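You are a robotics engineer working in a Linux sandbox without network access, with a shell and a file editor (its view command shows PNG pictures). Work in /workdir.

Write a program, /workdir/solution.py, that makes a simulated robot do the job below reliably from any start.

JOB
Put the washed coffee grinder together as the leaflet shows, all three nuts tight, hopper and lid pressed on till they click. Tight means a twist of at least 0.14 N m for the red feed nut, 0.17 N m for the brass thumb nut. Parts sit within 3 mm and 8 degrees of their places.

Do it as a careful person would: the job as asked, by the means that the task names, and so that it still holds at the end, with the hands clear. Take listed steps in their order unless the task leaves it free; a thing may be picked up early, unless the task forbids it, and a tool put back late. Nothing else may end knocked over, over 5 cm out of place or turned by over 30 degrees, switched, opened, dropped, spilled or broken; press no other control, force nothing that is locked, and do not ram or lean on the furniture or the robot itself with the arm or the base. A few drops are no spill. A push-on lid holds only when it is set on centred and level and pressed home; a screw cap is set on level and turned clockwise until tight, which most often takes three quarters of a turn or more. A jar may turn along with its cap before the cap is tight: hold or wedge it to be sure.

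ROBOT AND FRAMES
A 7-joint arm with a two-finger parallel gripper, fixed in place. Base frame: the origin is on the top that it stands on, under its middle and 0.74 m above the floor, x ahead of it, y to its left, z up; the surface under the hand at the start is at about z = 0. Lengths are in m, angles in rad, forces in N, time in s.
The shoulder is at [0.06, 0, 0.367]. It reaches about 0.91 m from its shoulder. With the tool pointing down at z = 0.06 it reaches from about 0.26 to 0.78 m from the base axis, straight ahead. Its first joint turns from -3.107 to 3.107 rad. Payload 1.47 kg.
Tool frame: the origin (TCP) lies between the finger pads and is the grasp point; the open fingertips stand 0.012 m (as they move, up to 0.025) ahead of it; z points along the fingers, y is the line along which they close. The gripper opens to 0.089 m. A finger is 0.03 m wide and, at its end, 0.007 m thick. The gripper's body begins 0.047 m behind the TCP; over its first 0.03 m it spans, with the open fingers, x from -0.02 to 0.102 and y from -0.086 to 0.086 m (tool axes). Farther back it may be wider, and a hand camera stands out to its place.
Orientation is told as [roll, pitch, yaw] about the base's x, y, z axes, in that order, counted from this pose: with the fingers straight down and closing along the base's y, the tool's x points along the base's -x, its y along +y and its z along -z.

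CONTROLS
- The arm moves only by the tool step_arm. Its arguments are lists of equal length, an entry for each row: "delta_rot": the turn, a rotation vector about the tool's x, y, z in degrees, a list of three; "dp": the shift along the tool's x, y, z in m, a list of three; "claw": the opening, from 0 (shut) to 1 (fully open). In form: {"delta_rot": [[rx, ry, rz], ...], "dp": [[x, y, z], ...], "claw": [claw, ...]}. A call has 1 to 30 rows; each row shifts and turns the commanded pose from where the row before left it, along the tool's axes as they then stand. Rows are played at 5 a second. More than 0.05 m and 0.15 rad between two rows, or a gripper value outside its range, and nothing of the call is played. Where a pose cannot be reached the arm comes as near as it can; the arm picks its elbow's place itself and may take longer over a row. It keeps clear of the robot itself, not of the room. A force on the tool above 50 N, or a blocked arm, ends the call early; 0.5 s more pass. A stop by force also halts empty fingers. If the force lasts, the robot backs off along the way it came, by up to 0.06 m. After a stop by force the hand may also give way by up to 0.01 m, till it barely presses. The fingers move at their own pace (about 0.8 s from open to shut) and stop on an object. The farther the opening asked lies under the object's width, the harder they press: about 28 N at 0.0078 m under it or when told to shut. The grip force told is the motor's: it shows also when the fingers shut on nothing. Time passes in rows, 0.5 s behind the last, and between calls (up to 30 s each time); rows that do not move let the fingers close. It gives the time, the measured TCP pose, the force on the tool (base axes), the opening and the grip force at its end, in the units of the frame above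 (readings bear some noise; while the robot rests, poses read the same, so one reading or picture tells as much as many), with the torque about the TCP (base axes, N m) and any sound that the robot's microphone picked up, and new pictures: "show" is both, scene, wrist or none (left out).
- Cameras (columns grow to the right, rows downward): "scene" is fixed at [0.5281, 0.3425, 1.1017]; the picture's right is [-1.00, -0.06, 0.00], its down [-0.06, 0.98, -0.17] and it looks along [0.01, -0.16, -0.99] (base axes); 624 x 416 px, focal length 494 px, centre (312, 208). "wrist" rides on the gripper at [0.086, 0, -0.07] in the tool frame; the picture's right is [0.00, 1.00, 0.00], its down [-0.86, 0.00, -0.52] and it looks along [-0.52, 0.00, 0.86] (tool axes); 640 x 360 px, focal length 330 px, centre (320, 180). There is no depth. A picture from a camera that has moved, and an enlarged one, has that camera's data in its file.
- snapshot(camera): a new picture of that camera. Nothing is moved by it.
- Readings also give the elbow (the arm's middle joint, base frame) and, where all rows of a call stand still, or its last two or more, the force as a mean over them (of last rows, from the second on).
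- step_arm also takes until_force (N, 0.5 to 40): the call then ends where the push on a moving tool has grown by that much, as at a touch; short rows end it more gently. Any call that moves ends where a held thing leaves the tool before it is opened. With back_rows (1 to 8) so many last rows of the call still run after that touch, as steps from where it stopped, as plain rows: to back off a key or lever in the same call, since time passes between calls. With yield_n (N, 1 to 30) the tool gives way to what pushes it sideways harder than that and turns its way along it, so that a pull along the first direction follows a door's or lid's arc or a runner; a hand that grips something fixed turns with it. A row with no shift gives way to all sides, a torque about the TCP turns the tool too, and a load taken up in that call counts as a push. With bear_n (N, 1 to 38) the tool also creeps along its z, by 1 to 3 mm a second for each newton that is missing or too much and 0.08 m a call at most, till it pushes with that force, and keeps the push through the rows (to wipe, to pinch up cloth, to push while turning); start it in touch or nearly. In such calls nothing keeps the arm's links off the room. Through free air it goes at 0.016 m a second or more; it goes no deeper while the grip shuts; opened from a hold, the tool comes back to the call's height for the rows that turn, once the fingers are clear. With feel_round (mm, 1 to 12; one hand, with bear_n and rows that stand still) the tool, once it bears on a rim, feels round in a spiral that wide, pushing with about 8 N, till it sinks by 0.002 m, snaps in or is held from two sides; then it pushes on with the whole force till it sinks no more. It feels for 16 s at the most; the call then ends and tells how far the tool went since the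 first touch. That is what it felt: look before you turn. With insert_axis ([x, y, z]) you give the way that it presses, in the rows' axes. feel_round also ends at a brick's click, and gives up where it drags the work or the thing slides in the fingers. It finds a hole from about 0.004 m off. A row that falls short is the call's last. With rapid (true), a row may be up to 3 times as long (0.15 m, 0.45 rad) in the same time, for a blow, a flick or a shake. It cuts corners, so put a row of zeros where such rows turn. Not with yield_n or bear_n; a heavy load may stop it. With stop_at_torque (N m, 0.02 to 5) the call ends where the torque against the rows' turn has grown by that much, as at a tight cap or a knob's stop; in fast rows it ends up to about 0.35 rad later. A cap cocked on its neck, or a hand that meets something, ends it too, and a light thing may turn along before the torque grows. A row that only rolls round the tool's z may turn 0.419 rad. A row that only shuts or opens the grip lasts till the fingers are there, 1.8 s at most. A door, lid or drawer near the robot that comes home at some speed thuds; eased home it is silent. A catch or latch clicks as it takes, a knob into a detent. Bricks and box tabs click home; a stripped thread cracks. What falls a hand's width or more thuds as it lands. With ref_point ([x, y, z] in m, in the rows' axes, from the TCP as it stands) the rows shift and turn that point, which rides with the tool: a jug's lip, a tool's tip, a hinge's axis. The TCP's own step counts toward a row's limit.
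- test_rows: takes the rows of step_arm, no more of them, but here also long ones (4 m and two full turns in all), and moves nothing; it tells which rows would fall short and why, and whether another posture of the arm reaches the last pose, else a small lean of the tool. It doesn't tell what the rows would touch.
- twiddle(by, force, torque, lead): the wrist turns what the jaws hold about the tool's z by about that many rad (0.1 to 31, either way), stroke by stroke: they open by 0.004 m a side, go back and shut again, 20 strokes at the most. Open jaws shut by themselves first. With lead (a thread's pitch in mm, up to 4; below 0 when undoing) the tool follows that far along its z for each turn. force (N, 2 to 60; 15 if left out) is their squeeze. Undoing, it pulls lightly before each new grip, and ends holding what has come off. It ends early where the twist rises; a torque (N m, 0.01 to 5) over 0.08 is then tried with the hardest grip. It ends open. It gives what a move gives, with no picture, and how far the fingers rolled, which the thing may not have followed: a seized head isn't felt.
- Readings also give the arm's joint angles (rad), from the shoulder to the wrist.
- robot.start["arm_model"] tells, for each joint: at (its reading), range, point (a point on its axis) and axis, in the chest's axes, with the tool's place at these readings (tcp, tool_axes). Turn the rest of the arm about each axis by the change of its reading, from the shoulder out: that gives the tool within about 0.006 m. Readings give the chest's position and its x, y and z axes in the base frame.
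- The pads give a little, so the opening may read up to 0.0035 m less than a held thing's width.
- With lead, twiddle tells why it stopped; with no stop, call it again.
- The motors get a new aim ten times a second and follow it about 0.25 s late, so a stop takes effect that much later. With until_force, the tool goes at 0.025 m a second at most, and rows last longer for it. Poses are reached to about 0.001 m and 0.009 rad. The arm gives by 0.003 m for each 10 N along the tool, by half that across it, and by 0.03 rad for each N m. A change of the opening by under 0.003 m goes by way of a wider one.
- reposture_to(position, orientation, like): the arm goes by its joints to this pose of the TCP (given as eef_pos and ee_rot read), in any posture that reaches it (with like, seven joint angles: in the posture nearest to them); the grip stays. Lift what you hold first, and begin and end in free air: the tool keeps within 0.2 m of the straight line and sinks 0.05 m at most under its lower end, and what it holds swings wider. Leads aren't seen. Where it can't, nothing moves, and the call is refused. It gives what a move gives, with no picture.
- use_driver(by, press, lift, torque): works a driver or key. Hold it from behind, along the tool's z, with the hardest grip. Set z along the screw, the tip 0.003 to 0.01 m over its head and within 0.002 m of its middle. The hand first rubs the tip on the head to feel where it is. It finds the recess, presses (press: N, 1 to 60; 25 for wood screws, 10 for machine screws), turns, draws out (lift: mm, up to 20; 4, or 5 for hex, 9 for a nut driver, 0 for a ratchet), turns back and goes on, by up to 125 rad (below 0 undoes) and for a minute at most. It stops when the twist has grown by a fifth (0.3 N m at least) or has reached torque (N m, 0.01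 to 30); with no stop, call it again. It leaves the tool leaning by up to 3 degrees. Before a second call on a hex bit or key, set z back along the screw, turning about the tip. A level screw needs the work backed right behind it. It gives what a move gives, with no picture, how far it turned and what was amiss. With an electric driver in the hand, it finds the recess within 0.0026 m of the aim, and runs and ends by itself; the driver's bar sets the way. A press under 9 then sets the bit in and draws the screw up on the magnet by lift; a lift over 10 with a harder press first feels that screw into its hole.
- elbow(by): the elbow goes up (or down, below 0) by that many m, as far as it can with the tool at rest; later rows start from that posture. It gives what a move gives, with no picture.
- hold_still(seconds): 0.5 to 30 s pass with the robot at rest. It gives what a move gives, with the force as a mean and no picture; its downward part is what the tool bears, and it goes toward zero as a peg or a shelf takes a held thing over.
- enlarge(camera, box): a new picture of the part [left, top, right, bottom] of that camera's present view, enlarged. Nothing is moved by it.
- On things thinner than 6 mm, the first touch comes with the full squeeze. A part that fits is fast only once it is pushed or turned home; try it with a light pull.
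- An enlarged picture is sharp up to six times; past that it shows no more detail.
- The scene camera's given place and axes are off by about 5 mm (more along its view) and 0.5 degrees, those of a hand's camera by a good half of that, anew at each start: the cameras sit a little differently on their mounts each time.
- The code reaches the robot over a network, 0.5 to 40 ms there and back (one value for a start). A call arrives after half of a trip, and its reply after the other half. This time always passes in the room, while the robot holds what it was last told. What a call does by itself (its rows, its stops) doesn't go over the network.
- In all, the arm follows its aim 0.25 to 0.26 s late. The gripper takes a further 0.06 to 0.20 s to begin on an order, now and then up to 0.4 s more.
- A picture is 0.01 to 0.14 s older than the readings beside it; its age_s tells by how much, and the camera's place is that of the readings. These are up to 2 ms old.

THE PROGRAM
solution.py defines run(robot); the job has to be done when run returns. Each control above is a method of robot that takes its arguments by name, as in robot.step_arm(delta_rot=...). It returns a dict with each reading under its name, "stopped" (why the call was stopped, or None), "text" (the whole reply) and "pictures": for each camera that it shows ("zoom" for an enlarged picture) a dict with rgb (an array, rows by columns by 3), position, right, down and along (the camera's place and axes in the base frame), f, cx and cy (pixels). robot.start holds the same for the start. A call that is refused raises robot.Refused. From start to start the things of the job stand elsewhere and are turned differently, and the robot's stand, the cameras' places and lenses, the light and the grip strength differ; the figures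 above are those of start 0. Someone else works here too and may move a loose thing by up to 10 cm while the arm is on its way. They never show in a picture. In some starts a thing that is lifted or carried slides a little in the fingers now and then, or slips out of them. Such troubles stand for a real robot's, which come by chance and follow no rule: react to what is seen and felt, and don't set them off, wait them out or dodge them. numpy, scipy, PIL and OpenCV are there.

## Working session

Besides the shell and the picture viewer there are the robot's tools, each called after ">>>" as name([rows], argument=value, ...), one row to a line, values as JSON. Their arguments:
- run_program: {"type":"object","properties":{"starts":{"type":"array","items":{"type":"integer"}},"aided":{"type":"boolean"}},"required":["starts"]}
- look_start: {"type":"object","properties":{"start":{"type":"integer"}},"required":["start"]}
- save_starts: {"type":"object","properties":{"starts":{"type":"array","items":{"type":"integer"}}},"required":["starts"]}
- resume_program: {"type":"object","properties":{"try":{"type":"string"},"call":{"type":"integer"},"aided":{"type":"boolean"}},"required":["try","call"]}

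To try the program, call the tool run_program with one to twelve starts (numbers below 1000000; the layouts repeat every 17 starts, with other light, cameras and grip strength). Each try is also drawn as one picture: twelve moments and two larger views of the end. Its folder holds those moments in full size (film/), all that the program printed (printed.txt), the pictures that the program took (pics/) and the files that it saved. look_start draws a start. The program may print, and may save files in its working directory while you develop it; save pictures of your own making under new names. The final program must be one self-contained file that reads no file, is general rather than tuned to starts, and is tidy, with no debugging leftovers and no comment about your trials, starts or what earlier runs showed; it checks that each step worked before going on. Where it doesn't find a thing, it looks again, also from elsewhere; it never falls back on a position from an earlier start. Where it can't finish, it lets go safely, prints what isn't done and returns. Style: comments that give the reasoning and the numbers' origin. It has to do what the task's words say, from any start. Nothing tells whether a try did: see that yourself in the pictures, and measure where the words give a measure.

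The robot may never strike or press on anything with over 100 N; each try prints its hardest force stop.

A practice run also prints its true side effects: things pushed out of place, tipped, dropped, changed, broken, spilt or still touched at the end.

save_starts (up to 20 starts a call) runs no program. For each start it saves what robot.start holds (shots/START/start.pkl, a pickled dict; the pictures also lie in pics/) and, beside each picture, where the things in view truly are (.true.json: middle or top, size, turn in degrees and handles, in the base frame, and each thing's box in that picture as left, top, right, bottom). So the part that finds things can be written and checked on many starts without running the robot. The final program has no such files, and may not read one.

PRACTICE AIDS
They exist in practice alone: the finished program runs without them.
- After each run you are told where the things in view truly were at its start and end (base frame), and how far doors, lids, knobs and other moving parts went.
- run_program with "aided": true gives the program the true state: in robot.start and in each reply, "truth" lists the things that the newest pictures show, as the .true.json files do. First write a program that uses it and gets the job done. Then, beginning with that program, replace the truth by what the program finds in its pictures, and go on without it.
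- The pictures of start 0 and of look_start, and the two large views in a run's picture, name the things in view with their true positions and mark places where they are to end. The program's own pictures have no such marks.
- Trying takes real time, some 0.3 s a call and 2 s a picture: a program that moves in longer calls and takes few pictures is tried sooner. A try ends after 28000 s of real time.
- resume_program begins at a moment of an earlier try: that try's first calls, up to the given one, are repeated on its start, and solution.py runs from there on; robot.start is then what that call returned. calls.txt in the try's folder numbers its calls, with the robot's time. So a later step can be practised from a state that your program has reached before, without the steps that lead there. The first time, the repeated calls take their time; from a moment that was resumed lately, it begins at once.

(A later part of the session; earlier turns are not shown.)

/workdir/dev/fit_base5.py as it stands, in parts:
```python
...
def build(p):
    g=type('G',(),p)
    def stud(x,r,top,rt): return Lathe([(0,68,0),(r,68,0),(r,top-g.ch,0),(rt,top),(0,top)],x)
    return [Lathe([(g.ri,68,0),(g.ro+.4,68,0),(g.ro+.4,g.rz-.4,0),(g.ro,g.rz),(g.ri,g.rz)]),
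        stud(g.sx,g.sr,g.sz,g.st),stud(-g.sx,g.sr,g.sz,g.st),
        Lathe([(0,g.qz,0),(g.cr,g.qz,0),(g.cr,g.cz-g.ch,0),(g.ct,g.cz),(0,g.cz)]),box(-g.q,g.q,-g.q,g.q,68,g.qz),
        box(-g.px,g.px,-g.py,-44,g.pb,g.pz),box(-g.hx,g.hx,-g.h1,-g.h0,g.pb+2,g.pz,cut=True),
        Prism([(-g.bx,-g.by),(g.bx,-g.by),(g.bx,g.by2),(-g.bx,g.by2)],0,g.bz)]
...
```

```bash
cd /workdir; cat > src/a_head.py <<'E'
"""Assembles the coffee grinder in the order of its leaflet."""
import itertools

import cv2
import numpy as np
from scipy.spatial.transform import Rotation

MM = 1e-3
UP = np.array([0.0, 0.0, 1.0])


class Trouble(Exception):
    """A step did not work; the message says what was seen or felt."""


# ------------------------------------------------------------------ poses

def rot(vector):
    angle = norm(vector)
    x, y, z = np.asarray(vector) / max(angle, 1e-12)
    K = np.array([[0, -z, y], [z, 0, -x], [-y, x, 0]])
    return np.eye(3) + np.sin(angle) * K + (1 - np.cos(angle)) * K @ K


def rotvec(matrix):
    return Rotation.from_matrix(matrix[:3, :3]).as_rotvec()


def pose(place=(0, 0, 0), axes=np.eye(3)):
    T = np.eye(4)
    T[:3, :3], T[:3, 3] = axes, place
    return T


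def flat(x, y, yaw=0.0, z=0.0):
    """The pose of something that stands upright."""
    return pose((x, y, z), rot(UP * yaw))


def inv(T):
    return pose(-T[:3, :3].T @ T[:3, 3], T[:3, :3].T)


def apply(T, points):
    return np.asarray(points) @ T[:3, :3].T + T[:3, 3]


def shifted(T, by):
    return pose(T[:3, 3] + by, T[:3, :3])


def at_height(T, z):
    return shifted(T, UP * (z - T[2, 3]))


def yaw_of(T):
    return np.arctan2(T[1, 0], T[0, 0])


def tilt_of(T):
    return np.arccos(np.clip(T[2, 2], -1, 1))


def apart(A, B):
    """The level distance between two poses."""
    return norm(A[:2, 3] - B[:2, 3])


def wrap(angle, period=2 * np.pi):
    return (angle + period / 2) % period - period / 2


def norm(v):
    return float(np.linalg.norm(v))


E
cat > src/d_arm.py <<'E'
# -------------------------------------------------------------------- arm

SHOULDER = np.array([0.06, 0.0, 0.367])
HAND_DOWN = np.diag([1.0, -1.0, -1.0])  # fingers down, camera towards +x
ZERO_TURN = np.diag([-1.0, 1.0, -1.0])  # tool axes at roll = pitch = yaw = 0
FULL_WIDTH = 0.089
MAX_TWIST = 2.85  # the last joint ends at 3.05 rad
ROW_SHIFT, ROW_TURN = 0.045, 0.14  # just under what a row allows


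def hand(place, heading, lean=0.0):
    """A tool pose: the camera's side faces the heading, and with a lean
    above 0 the fingers point towards that side."""
    return pose(place, rot(UP * heading) @ HAND_DOWN @ rot([0, lean, 0]))


def stance(T):
    """A tool pose as the arm sees it: bearing, radius, height, the twist of
    the wrist, and the lean about the tool's x and y."""
    x, y, z = T[:3, 3]
    bearing = np.arctan2(y, x - SHOULDER[0])
    down = T[:3, :3].T @ -UP
    axis = np.cross(down, UP)
    lean = axis * np.arctan2(norm(axis), down[2]) / max(norm(axis), 1e-12)
    heading = yaw_of(T[:3, :3] @ rot(lean).T)
    return np.array([bearing, np.hypot(x - SHOULDER[0], y), z,
                     wrap(heading - bearing), lean[0], lean[1]])


def from_stance(s):
    bearing, radius, z, twist = s[:4]
    place = (SHOULDER[0] + radius * np.cos(bearing), radius * np.sin(bearing), z)
    return hand(place, bearing + twist) @ pose(axes=rot([s[4], s[5], 0]))


def arc(A, B):
    """Rows from A to B round the shoulder, never winding the wrist past its stop."""
    a, b = stance(A), stance(B)
    d = b - a
    shift = norm([d[0] * max(a[1], b[1]), d[1], d[2]])
    turn = abs(d[0] + d[3]) + norm(d[4:])
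    n = int(np.ceil(max(shift / ROW_SHIFT, turn / ROW_TURN, abs(d[3]) / 0.25, 1e-6)))
    return [from_stance(a + d * k / n) for k in range(1, n + 1)]


def straight(A, B, step=ROW_SHIFT):
    shift, turn = B[:3, 3] - A[:3, 3], rotvec(inv(A) @ B)
    n = int(np.ceil(max(norm(shift) / step, norm(turn) / ROW_TURN, 1e-6)))
    return [pose(A[:3, 3] + shift * k / n, A[:3, :3] @ rot(turn * k / n))
            for k in range(1, n + 1)]


def tip_reach(width):
    """How far the fingertips stand ahead of the TCP. They swing on 55 mm
    links, from 12 mm when open to 25 mm when nearly shut."""
    out = 0.0355 - (FULL_WIDTH - width) / 2
    return np.sqrt(0.055 ** 2 - out ** 2) - 0.030


class Chain:
    """The arm's joints. The third is left at zero, which keeps the elbow up."""
    FREE = [0, 1, 3, 4, 5, 6]

    def __init__(self, start):
        model = start["arm_model"]
        chest = pose(start["chest position"], np.array(start["chest axes"]).T)
        self.at, self.range = np.array(model["at"]), np.array(model["range"])
        self.points = apply(chest, model["point"])
        self.axes = np.array([chest[:3, :3] @ a / norm(a) for a in model["axis"]])
        self.tool = chest @ pose(model["tcp"], np.array(model["tool_axes"]).T)

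    def forward(self, q):
        T, points, axes = np.eye(4), [], []
        for point, axis, angle in zip(self.points, self.axes, q - self.at):
            points.append(apply(T, point))
            axes.append(T[:3, :3] @ axis)
            R = rot(axis * angle)
            T = T @ pose(point - R @ point, R)
        return T @ self.tool, np.array(points), np.array(axes)

    def solve(self, goal, guess=None):
        """Joint angles for the pose, with room to spare at the joints' ends and
        the elbow never quite straight, or None."""
        s = stance(goal)
        q = np.array([s[0], 0.3, 0, 1.8, 0, 1, -s[3]]) if guess is None else guess.copy()
        low, high = self.range[:, 0] + 0.05, self.range[:, 1] - 0.05
        low[3] = 0.55
        for _ in range(25):
            T, points, axes = self.forward(q)
            # 0.3 m of lever weighs a turn against a shift.
            error = np.r_[goal[:3, 3] - T[:3, 3], 0.3 * rotvec(goal @ inv(T))]
            if norm(error) < 0.5 * MM:
                return q
            J = np.vstack([np.cross(axes, T[:3, 3] - points).T, 0.3 * axes.T])[:, self.FREE]
            step = np.linalg.solve(J.T @ J + 1e-4 * np.eye(6), J.T @ error)
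            q[self.FREE] += step * min(1, 0.4 / np.abs(step).max())
            q = np.clip(q, low, high)
        return None


class Arm:
    """The robot's controls, in poses of the base frame."""

    def __init__(self, robot):
        self.robot, self.chain = robot, Chain(robot.start)
        self.note(robot.start)
        self.aim, self.opening = self.tool, FULL_WIDTH

    def note(self, reply):
        turn = Rotation.from_euler("xyz", reply["ee_rot"]).as_matrix()
        self.tool = pose(reply["eef_pos"], turn @ ZERO_TURN)
        self.width, self.joints = reply["width"], np.array(reply["joint angles"])
        self.force = np.array(reply["force"])
        self.reply = reply
        return reply

    def special(self, control, **arguments):
        """A control that moves the arm by itself, and leaves its aim where it ends."""
        reply = self.note(getattr(self.robot, control)(**arguments))
        self.aim = self.tool
        return reply

    def rest(self, seconds=0.5):
        return self.note(self.robot.hold_still(seconds=seconds))

    def rows(self, path):
        steps = [inv(A) @ B for A, B in zip([self.aim] + path, path)]
        return dict(delta_rot=[np.degrees(rotvec(S)).tolist() for S in steps],
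                    dp=[S[:3, 3].tolist() for S in steps],
                    claw=[float(np.clip(self.opening / FULL_WIDTH, 0, 1))] * len(steps))

    def play(self, path, **options):
        """Plays the poses as rows. Tells whether the tool got to the last one."""
        for k in range(0, len(path), 30):
            part = path[k:k + 30]
            reply = self.note(self.robot.step_arm(**self.rows(part), show="none", **options))
            miss = inv(part[-1]) @ self.tool
            # The aim stays as commanded, unless the call was cut short.
            if reply["stopped"] or norm(miss[:3, 3]) > 4 * MM or norm(rotvec(miss)) > 0.03:
                self.aim = self.tool
                return False
            self.aim = part[-1]
        return True

    def move(self, goal, step=ROW_SHIFT, **options):
        return self.play(straight(self.aim, goal, step), **options)

    def grip(self, opening):
        self.opening = opening
        self.play([self.aim] * 2)
E
cat > dev/build.sh <<'E'
#!/bin/bash
# usage: build.sh extra_files...   -> solution.py
cd /workdir; cat "$@" > solution.py; python3 -m py_compile solution.py && wc -l solution.py
E
chmod +x dev/build.sh
cat > dev/x_motion.py <<'E'
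import pickle
np.set_printoptions(precision=3,suppress=True,linewidth=200)
def mosaic(robot,cam,n,W,H):
    out=[]
    for j in range(n):
        for i in range(n):
            out.append(robot.enlarge(camera=cam,box=[W*i/n,H*j/n,W*(i+1)/n,H*(j+1)/n])['pictures']['zoom'])
    return out
def run(robot):
    a=Arm(robot); log={}
    def err(tag): 
        print(tag,'t %.1f'%a.reply['time_s'],'err',((a.tool[:3,3]-a.aim[:3,3])*1e3).round(1),(rotvec(a.tool@inv(a.aim))*1e3).round(1),'q',a.joints,'F',a.force,a.reply['stopped'])
    b=[t for t in robot.start['truth'] if t['name']=='grinder base'][0]
    a.move(at_height(a.tool,0.38)); err('up')
    s=stance(a.tool); G=from_stance([s[0],0.33,0.38,0,0,0]); q=a.chain.solve(G)
    a.special('reposture_to',position=G[:3,3].tolist(),orientation=Rotation.from_matrix(G[:3,:3]@ZERO_TURN).as_euler('xyz').tolist(),like=q.tolist()); err('repost')
    for tw in (2.8,-2.8,0):
        s=stance(a.aim); s[3]=tw; a.play(arc(a.aim,from_stance(s))); err('twist %s'%tw)
        print(a.reply['elbow'])
        try:
            r=a.special('elbow',by=0.2); err('elbow'); print(r['text'][:200].split('time_s')[0],r['elbow'])
        except robot.Refused as e: print('ref',e)
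    # free spot
    things=robot.start['truth']
    best=None
    for az in np.arange(-1.2,1.2,0.05):
        for r in np.arange(0.3,0.5,0.02):
            T=from_stance([az,r,0.15,0,0,0]); d=[np.hypot(*(np.array(t['centre'][:2])-T[:2,3]))-np.hypot(*t['size'][:2])/2 for t in things]
            c=np.array([t['centre'][:2] for t in things if t['name']!='leaflet'])
            if cv2.pointPolygonTest(cv2.convexHull(c.astype('f4')),tuple(T[:2,3]),False)>0 and (best is None or min(d)>best[0]): best=(min(d),T)
    print(best[0],best[1][:3,3]); T=best[1]
    a.play(arc(a.aim,at_height(T,0.38))); err('over'); a.move(at_height(T,0.1)); err('low')
    for k in range(8):
        a.move(shifted(a.aim,-UP*0.005)); err('down')
    log['fingers']=[]
    for w in (0.07,0.056,0.045,0.03,0.02,0.0):
        a.move(at_height(T,0.05)); a.grip(w); a.rest(1.0); p=robot.snapshot(camera='wrist')['pictures']['wrist']; log['fingers'].append((a.width,a.tool,p))
        a.move(at_height(T,tip_reach(w)+0.005)); 
        aim=a.aim
        ok=a.move(at_height(T,tip_reach(w)-0.006),step=0.001,until_force=3); err('touch'); a.rest(0.6)
        print('w',w,a.width,'tip model',tip_reach(a.width),'z',a.tool[2,3],a.force,ok)
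        if w==0.07: print(a.reply['text'])
    a.opening=FULL_WIDTH; a.move(at_height(T,0.38)); err('up')
    log['scene']=robot.snapshot(camera='scene')['pictures']['scene']; log['tool']=a.tool; log['q']=a.joints
    log['mosaic']=mosaic(robot,'scene',3,624,416)
    pickle.dump(log,open('log.pkl','wb'))
E
dev/build.sh src/a_head.py src/d_arm.py dev/x_motion.py
```

```text
272 solution.py
```

>>> run_program(starts=[0], aided=true)

```text
start 0: the program ran to its end; ended at 80 s after 72 calls; force stops 0; side effects: none; picture: runs/007_start0/film.png
truly, at the start (base frame, m): grinder base middle [0.371, 0.076, 0.068], turned 91.0 degrees; grounds sweeper middle [0.544, 0.2, 0.01], turned 5.0 degrees; cone burr middle [0.615, 0.178, 0.009], turned -43.0 degrees; spacer sleeve middle [0.458, 0.223, 0.01], turned -65.0 degrees; spacer sleeve middle [0.366, 0.218, 0.01], turned -15.0 degrees; burr carrier middle [0.507, 0.041, 0.017], turned 107.0 degrees; ring burr middle [0.842, 0.0, 0.011], turned 112.0 degrees; throat plate middle [0.681, 0.007, 0.011], turned 109.0 degrees; orange scale ring middle [0.444, -0.115, 0.007], turned -146.0 degrees; grounds chute middle [0.409, -0.041, 0.016], turned 111.0 degrees; red feed nut middle [0.691, 0.17, 0.01], turned 111.0 degrees; brass thumb nut middle [0.219, 0.128, 0.008], turned -148.0 degrees; brass thumb nut middle [0.204, -0.045, 0.008], turned 1.0 degrees; bean hopper middle [0.203, 0.299, 0.034], turned -81.0 degrees; grinder lid middle [0.294, 0.217, 0.013], turned -6.0 degrees; leaflet middle [0.733, -0.214, 0.133], turned -176.0 degrees
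truly, at the end (base frame, m): grinder base middle [0.371, 0.076, 0.068], turned 91.0 degrees; grounds sweeper middle [0.544, 0.2, 0.01], turned 5.0 degrees; cone burr middle [0.615, 0.178, 0.009], turned -43.0 degrees; spacer sleeve middle [0.458, 0.223, 0.01], turned -65.0 degrees; spacer sleeve middle [0.366, 0.218, 0.01], turned -15.0 degrees; burr carrier middle [0.507, 0.041, 0.017], turned 107.0 degrees; ring burr middle [0.842, 0.0, 0.011], turned 112.0 degrees; throat plate middle [0.681, 0.007, 0.011], turned 109.0 degrees; orange scale ring middle [0.444, -0.115, 0.007], turned -146.0 degrees; grounds chute middle [0.409, -0.041, 0.016], turned 111.0 degrees; red feed nut middle [0.691, 0.17, 0.01], turned 111.0 degrees; brass thumb nut middle [0.219, 0.128, 0.008], turned -148.0 degrees; brass thumb nut middle [0.204, -0.045, 0.008], turned 1.0 degrees; bean hopper middle [0.203, 0.299, 0.034], turned -81.0 degrees; grinder lid middle [0.294, 0.217, 0.013], turned -6.0 degrees
0.234  0.394  0.04   2.786  0.248 -0.04  -0.19 ] F [ 0.6 -1.4  1. ] stopped in row 2: the force on the tool changed by as much as was asked; the commanded pose now lies on the row's line, as far along as the tool got
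w 0.07 0.0698 tip model 0.018519995877988284 z 0.0252 [ 0.8 -1.   1.7] False
time_s: 40.9
eef_pos: [0.3506, -0.0735, 0.0252]
ee_rot: [-0.005, 0.0, 2.889]
force: [0.8, -1.0, 1.7]
mean force: [0.46, -0.98, 1.41]
wrist_torque: [0.12, 0.02, -0.04]
width: 0.0698
gripper_force: 0.2
joint angles: [-0.232, 0.394, 0.04, 2.784, 0.248, -0.038, -0.19]
elbow: [0.2181, -0.0357, 0.6177]
chest position: [-0.0001, -0.0, 0.3669]
chest axes: [[1.0, 0.0, 0.0], [0.0, 1.0, 0.0], [0.0, 0.0, 1.0]]
touch t 46.6 err [0. 0. 0.] [0. 0. 0.] q [-0.211  0.403  0.024  2.78   0.251 -0.042 -0.188] F [ 0.7 -0.5  0.1] stopped in row 4: the force on the tool changed by as much as was asked; the commanded pose now lies on the row's line, as far along as the tool got
w 0.056 0.0563 tip model 0.021558486207413033 z 0.024 [ 0.9 -0.9  0.7] False
touch t 54.0 err [0. 0. 0.] [0. 0. 0.] q [-0.213  0.403  0.026  2.784  0.258 -0.047 -0.194] F [-0.2 -0.2  0.9] stopped in row 8: the force on the tool changed by as much as was asked; the commanded pose now lies on the row's line, as far along as the tool got
w 0.045 0.0446 tip model 0.023367686852626468 z 0.0237 [ 0.  -0.4  0.7] False
touch t 61.0 err [0. 0. 0.] [0. 0. 0.] q [-0.195  0.396  0.01   2.779  0.26  -0.028 -0.202] F [0.2 0.3 1.4] stopped in row 6: the force on the tool changed by as much as was asked; the commanded pose now lies on the row's line, as far along as the tool got
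w 0.03 0.0304 tip model 0.02464942817633136 z 0.0249 [-0.1  0.6 -0.4] False
touch t 68.9 err [0. 0. 0.] [0. 0. 0.] q [-0.206  0.396  0.026  2.784  0.272 -0.042 -0.201] F [-0.4  0.1  0.3] stopped in row 8: the force on the tool changed by as much as was asked; the commanded pose now lies on the row's line, as far along as the tool got
w 0.02 0.02 tip model 0.024990908339470076 z 0.0254 [-0.2  0.3  0.6] False
touch t 76.4 err [0. 0. 0.] [0. 0. 0.] q [-0.216  0.4    0.03   2.78   0.274 -0.037 -0.209] F [-0.3  0.3  0.5] stopped in row 7: the force on the tool changed by as much as was asked; the commanded pose now lies on the row's line, as far along as the tool got
w 0.0 0.0001 tip model 0.024266909806990117 z 0.0246 [-0.4 -1.  -0.2] False
up t 79.8 err [-0.9 -1.7 -0.4] [-0.  -0.  -1.6] q [-0.012 -0.634 -0.19   2.44  -0.115  1.328  0.113] F [-0.8 -0.4 -0.1] None
```

```bash
cd /workdir; cut -c1-260 runs/007_start0/printed.txt | head -32; cat runs/007_start0/calls.txt | head -20
```

```text
up t 1.0 err [ 0.4  0.4 -0.3] [-2. -2. -0.] q [-1.703 -0.881  1.091  2.089  0.756  1.564  2.318] F [ 0.5  0.2 -0.1] None
repost t 4.3 err [0. 0. 0.] [0. 0. 0.] q [-0.166 -0.506 -0.002  2.363 -0.002  1.285  0.002] F [-0.8  0.3  0.9] None
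twist 2.8 t 9.1 err [-0.6  0.2  0.1] [0.  0.  2.2] q [ 0.426 -0.583 -0.473  2.356 -0.262  1.325 -2.548] F [0.8 0.  0.2] None
[-0.0404, -0.0755, 0.6397]
elbow t 10.0 err [0. 0. 0.] [0. 0. 0.] q [ 0.241 -0.543 -0.332  2.361 -0.175  1.304 -2.63 ] F [ 0.4 -1.5 -0.1] None
 [-0.0425, -0.0439, 0.642]
twist -2.8 t 19.1 err [0.2 0.2 0.1] [-2.1  0.6 -4.2] q [-0.956 -0.646  0.616  2.347  0.36   1.363  2.452] F [-0.8  0.2  0.4] None
[0.0042, 0.1313, 0.6273]
elbow t 20.2 err [0. 0. 0.] [0. 0. 0.] q [-0.602 -0.545  0.351  2.36   0.183  1.306  2.621] F [ 0.4  0.6 -0.5] None
 [-0.019, 0.076, 0.6425]
twist 0 t 24.8 err [ 0.  -0.5  0.4] [ 0.5 -3.1  5.6] q [-0.03  -0.518 -0.117  2.368 -0.058  1.283  0.049] F [ 0.3 -0.2 -0.8] None
[-0.0417, -0.0051, 0.6473]
elbow t 25.6 err [0. 0. 0.] [0. 0. 0.] q [-0.03  -0.518 -0.115  2.368 -0.056  1.283  0.052] F [ 0.  -0.3  0. ] None
 [-0.0417, -0.0051, 0.6473]
0.043522929985037 [ 0.351 -0.074  0.15 ]
over t 26.6 err [-0.6  1.2 -0.9] [ 2.6 -5.8 -3.6] q [-0.079 -0.632 -0.133  2.445 -0.079  1.319  0.087] F [0.1 1.  0.3] None
low t 28.5 err [-0.4  0.6  0.3] [ 2.4  1.4 -2.6] q [-0.042  0.031 -0.201  2.854  0.031  0.26  -0.019] F [0.2 0.8 0.6] None
down t 29.3 err [-0.3 -0.3 -0.2] [ 2.4  1.4 -1.6] q [-0.044  0.058 -0.195  2.85   0.054  0.237 -0.038] F [ 0.  -0.1 -0.3] None
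down t 30.0 err [ 0.   0.5 -0.2] [ 1.9 -0.5 -2.6] q [-0.044  0.082 -0.185  2.848  0.079  0.215 -0.052] F [ 0.4 -0.3  0.1] None
down t 30.7 err [-0.2  0.5 -0.1] [ 2.4  1.4 -1.6] q [-0.049  0.105 -0.175  2.845  0.101  0.195 -0.07 ] F [ 0.1 -0.7  0.2] None
down t 31.5 err [0.2 0.4 0. ] [ 2.4  1.4 -1.6] q [-0.056  0.129 -0.161  2.841  0.127  0.175 -0.089] F [-0.5  1.  -0.1] None
down t 32.2 err [-0.9  0.3 -0.3] [ 2.4  1.4 -2.6] q [-0.07   0.154 -0.141  2.84   0.154  0.152 -0.108] F [-0.2 -0.2  0. ] None
down t 32.9 err [-0.5  0.2  0. ] [ 2.4  1.4 -2.6] q [-0.082  0.176 -0.122  2.834  0.175  0.134 -0.124] F [-1.1 -0.1  1.1] None
down t 33.7 err [ 0.1  0.3 -0.2] [ 1.9 -0.5 -1.6] q [-0.099  0.202 -0.101  2.829  0.194  0.113 -0.14 ] F [0.2 0.1 0.2] None
down t 34.4 err [0.  1.2 0.1] [ 1.9 -0.5 -2.6] q [-0.113  0.225 -0.082  2.826  0.209  0.094 -0.148] F [ 0.5 -0.5 -0.1] None
touch t 39.8 err [0. 0. 0.] [0. 0. 0.] q [-0.234  0.394  0.04   2.786  0.248 -0.04  -0.19 ] F [ 0.6 -1.4  1. ] stopped in row 2: the force on the tool changed by as much as was asked; the commanded pose now lies on the row's line, as far along as the tool got
w 0.07 0.0698 tip model 0.018519995877988284 z 0.0252 [ 0.8 -1.   1.7] False
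time_s: 40.9
eef_pos: [0.3506, -0.0735, 0.0252]
ee_rot: [-0.005, 0.0, 2.889]
force: [0.8, -1.0, 1.7]
mean force: [0.46, -0.98, 1.41]
1 1.0 s step_arm
2 4.3 s reposture_to
3 9.1 s step_arm
4 10.0 s elbow
5 16.6 s step_arm
6 19.1 s step_arm
7 20.2 s elbow
8 24.8 s step_arm
9 25.6 s elbow
10 26.6 s step_arm
11 28.5 s step_arm
12 29.3 s step_arm
13 30.0 s step_arm
14 30.7 s step_arm
15 31.5 s step_arm
16 32.2 s step_arm
17 32.9 s step_arm
18 33.7 s step_arm
19 34.4 s step_arm
20 35.1 s step_arm
```

```bash
cd /workdir; cat > /tmp/f.py <<'E'
import pickle,numpy as np
from PIL import Image
L=pickle.load(open('runs/007_start0/log.pkl','rb'))
ims=[(255*(f[2]['rgb']/255.)**0.6).astype('u1') for f in L['fingers']]
Image.fromarray(np.vstack([np.hstack(ims[:3]),np.hstack(ims[3:])])).save('/tmp/a.png')
m=[p['rgb'] for p in L['mosaic']]
Image.fromarray(np.vstack([np.hstack(m[i:i+3]) for i in (0,3,6)])).save('/tmp/b.png')
E
python3 /tmp/f.py
```

```text
(no output)
```

View /tmp/a.png

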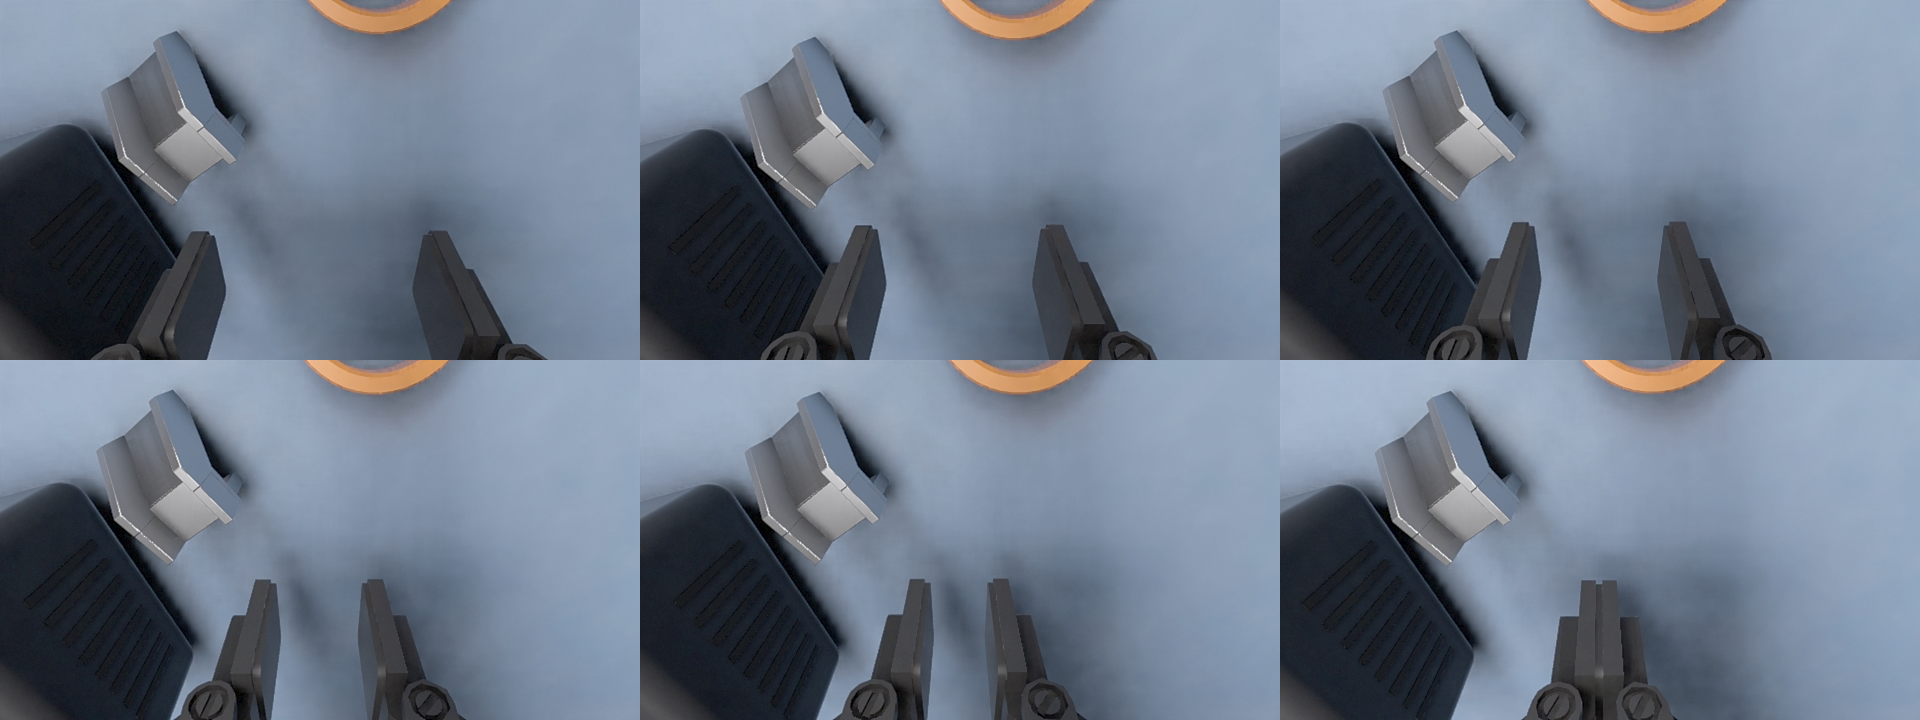

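View /tmp/b.png

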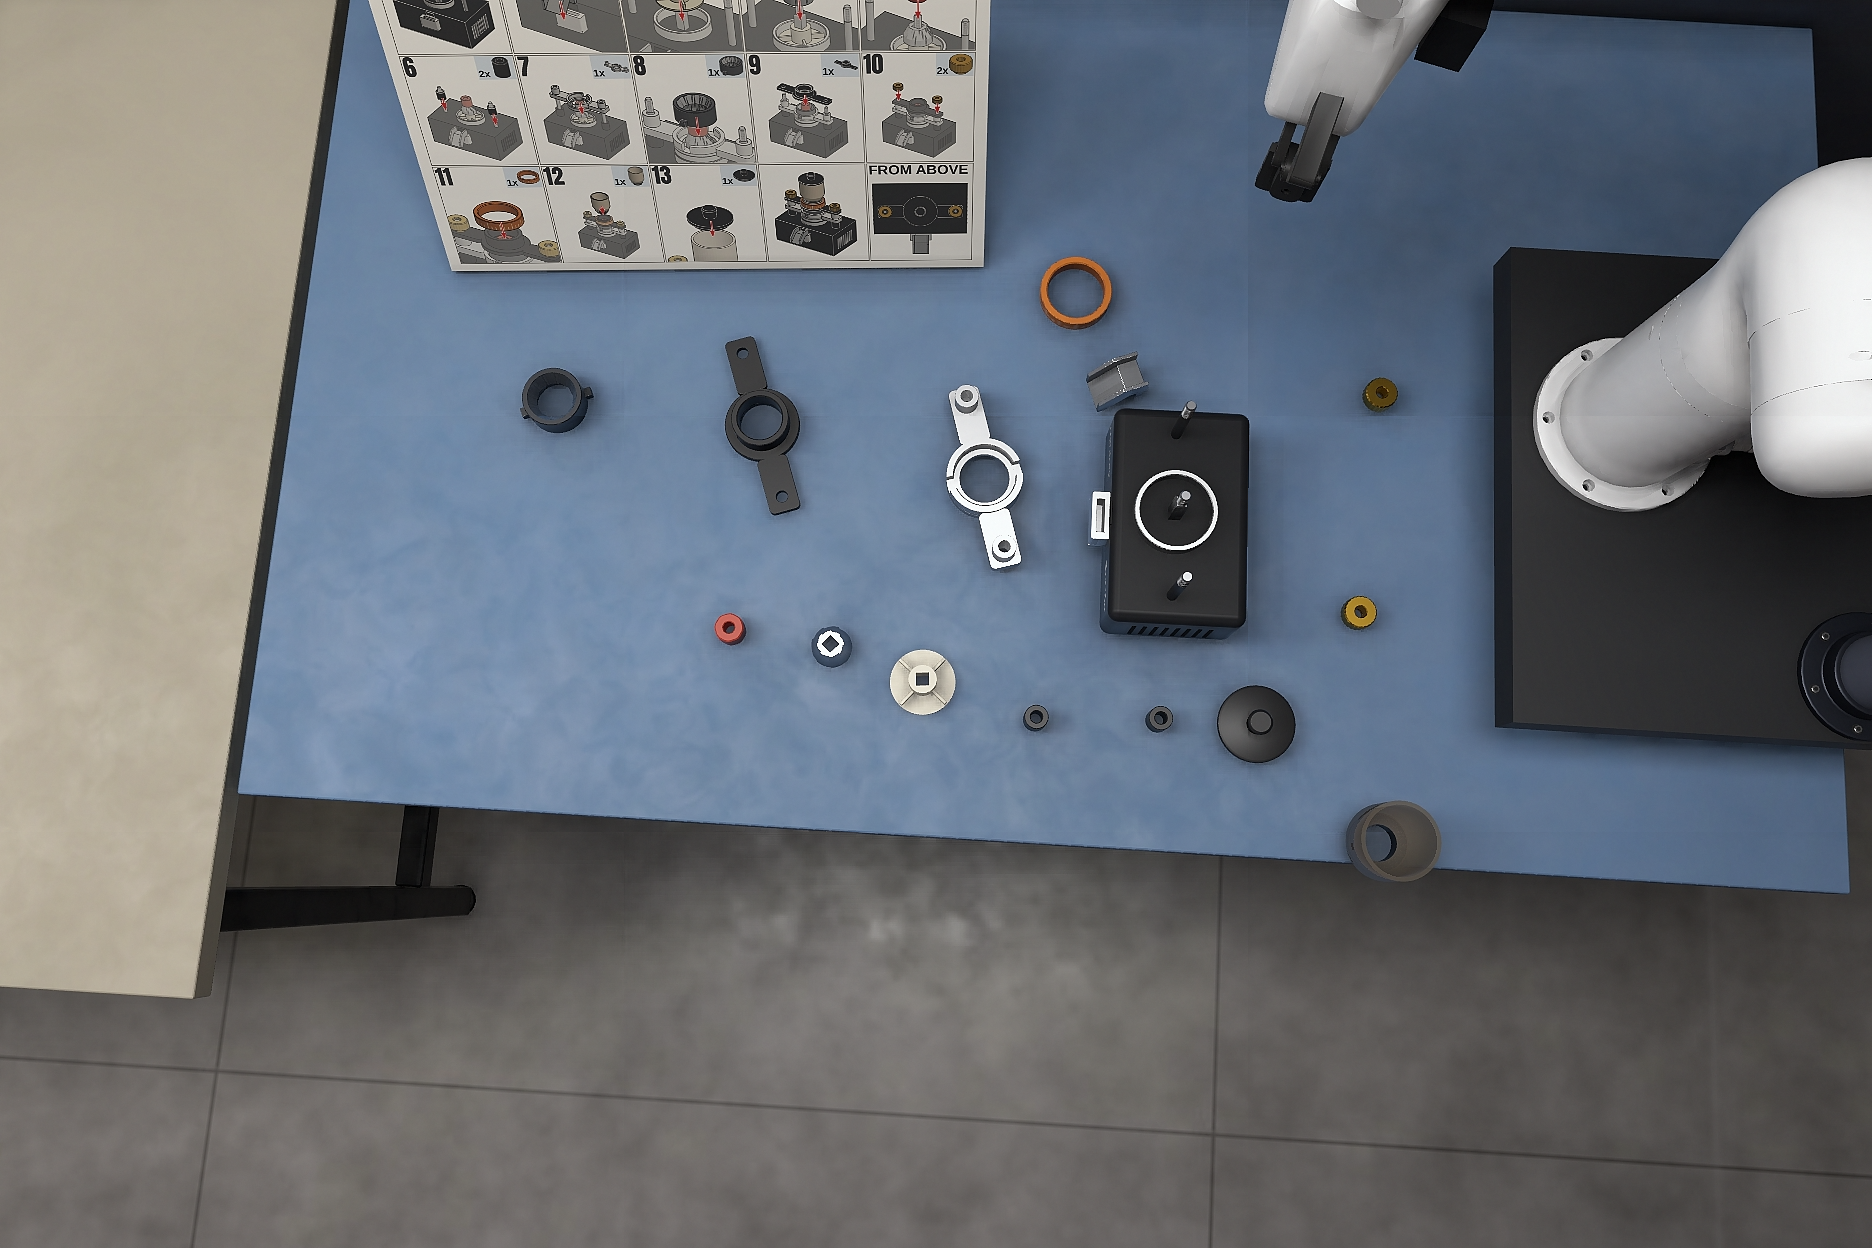

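```bash
cd /workdir; cat dev/fit_base5.py; python3 -c "
import pickle
print(pickle.load(open('/tmp/base5eef.pkl','rb')))"
```

```text
exec(open('/workdir/dev/shapefit.py').read())
def build(p):
    g=type('G',(),p)
    def stud(x,r,top,rt): return Lathe([(0,68,0),(r,68,0),(r,top-g.ch,0),(rt,top),(0,top)],x)
    return [Lathe([(g.ri,68,0),(g.ro+.4,68,0),(g.ro+.4,g.rz-.4,0),(g.ro,g.rz),(g.ri,g.rz)]),
        stud(g.sx,g.sr,g.sz,g.st),stud(-g.sx,g.sr,g.sz,g.st),
        Lathe([(0,g.qz,0),(g.cr,g.qz,0),(g.cr,g.cz-g.ch,0),(g.ct,g.cz),(0,g.cz)]),box(-g.q,g.q,-g.q,g.q,68,g.qz),
        box(-g.px,g.px,-g.py,-44,g.pb,g.pz),box(-g.hx,g.hx,-g.h1,-g.h0,g.pb+2,g.pz,cut=True),
        Prism([(-g.bx,-g.by),(g.bx,-g.by),(g.bx,g.by2),(-g.bx,g.by2)],0,g.bz)]
par,poses,mounts=pickle.load(open('/tmp/base3.pkl','rb'))
for s in mounts: mounts[s]=list(mounts[s][:6])+[0,0]
for k in ('rz','cz','qz','pz','pb','bz'): par[k]-=1.2
obs=[]
for s in D: obs+=[(d['z'],s,s) for d in D[s] if d['name']=='base']
ims=fit(build,par,[],obs,poses,mounts,list(D),reaches=(5,3),step=1.5*MM,verbose=False)
ims=fit(build,par,[k for k in par if k not in('ch',)],obs,poses,mounts,list(D),reaches=(3,2,2,2),step=1.5*MM)
pickle.dump((par,poses,mounts),open(f'/tmp/base5{MODE}.pkl','wb'))
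E=[]
for i,o in enumerate(obs):
    pp={o[1]:list(poses[o[1]])}
    fit(build,par,[],[o],pp,mounts,reaches=(3,2),step=1.5*MM,verbose=False)
    E.append(np.array(pp[o[1]])-poses[o[1]])
print(MODE,np.std(E,0))
({'ri': np.float64(26.522755335710936), 'ro': np.float64(29.531928149052938), 'rz': np.float64(81.82088010991068), 'sx': np.float64(60.02993459315102), 'sr': np.float64(3.9199897915362283), 'sz': np.float64(136.19530825289226), 'st': np.float64(2.9823074377550007), 'ch': 1.2, 'cr': np.float64(3.900428008870019), 'cz': np.float64(122.09752871214246), 'ct': np.float64(2.997036539154252), 'q': np.float64(4.429293265936762), 'qz': np.float64(107.31178868034178), 'px': np.float64(17.691068153384634), 'py': np.float64(57.76561957454346), 'pb': np.float64(34.026096887470565), 'pz': np.float64(55.67578829830508), 'hx': np.float64(12.546047010156123), 'h0': np.float64(48.46786182084468), 'h1': np.float64(54.58445092346635), 'bx': np.float64(79.21369442508575), 'by': np.float64(44.34604165340597), 'by2': np.float64(54.11620166870389), 'bz': np.float64(65.14560071094894)}, {0: [np.float64(369.7442249131109), np.float64(75.47306271821441), np.float64(90.51802767954628)], 15: [np.float64(451.10496090372465), np.float64(-234.9916400452083), np.float64(32.843483009500765)], 6: [np.float64(145.3184597140499), np.float64(-395.6551570447167), np.float64(87.90680131258706)]}, {0: [np.float64(0.45456579383011403), np.float64(-2.2872330417318647), np.float64(2.054528365773597), np.float64(-8.91830666431225), np.float64(0.11609669054753517), np.float64(2.138903623348728), 0, 0], 15: [np.float64(-1.9534851017544335), np.float64(-0.5372639675154373), np.float64(-6.815291956505264), np.float64(2.217930725115827), np.float64(1.5258684263827882), np.float64(-0.5708446429213929), 0, 0], 6: [np.float64(-1.1228522647182162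), np.float64(1.0656043388742247), np.float64(4.966399458141319), np.float64(2.6257717027658694), np.float64(-3.8969426279432686), np.float64(6.615782633477404), 0, 0]})
```

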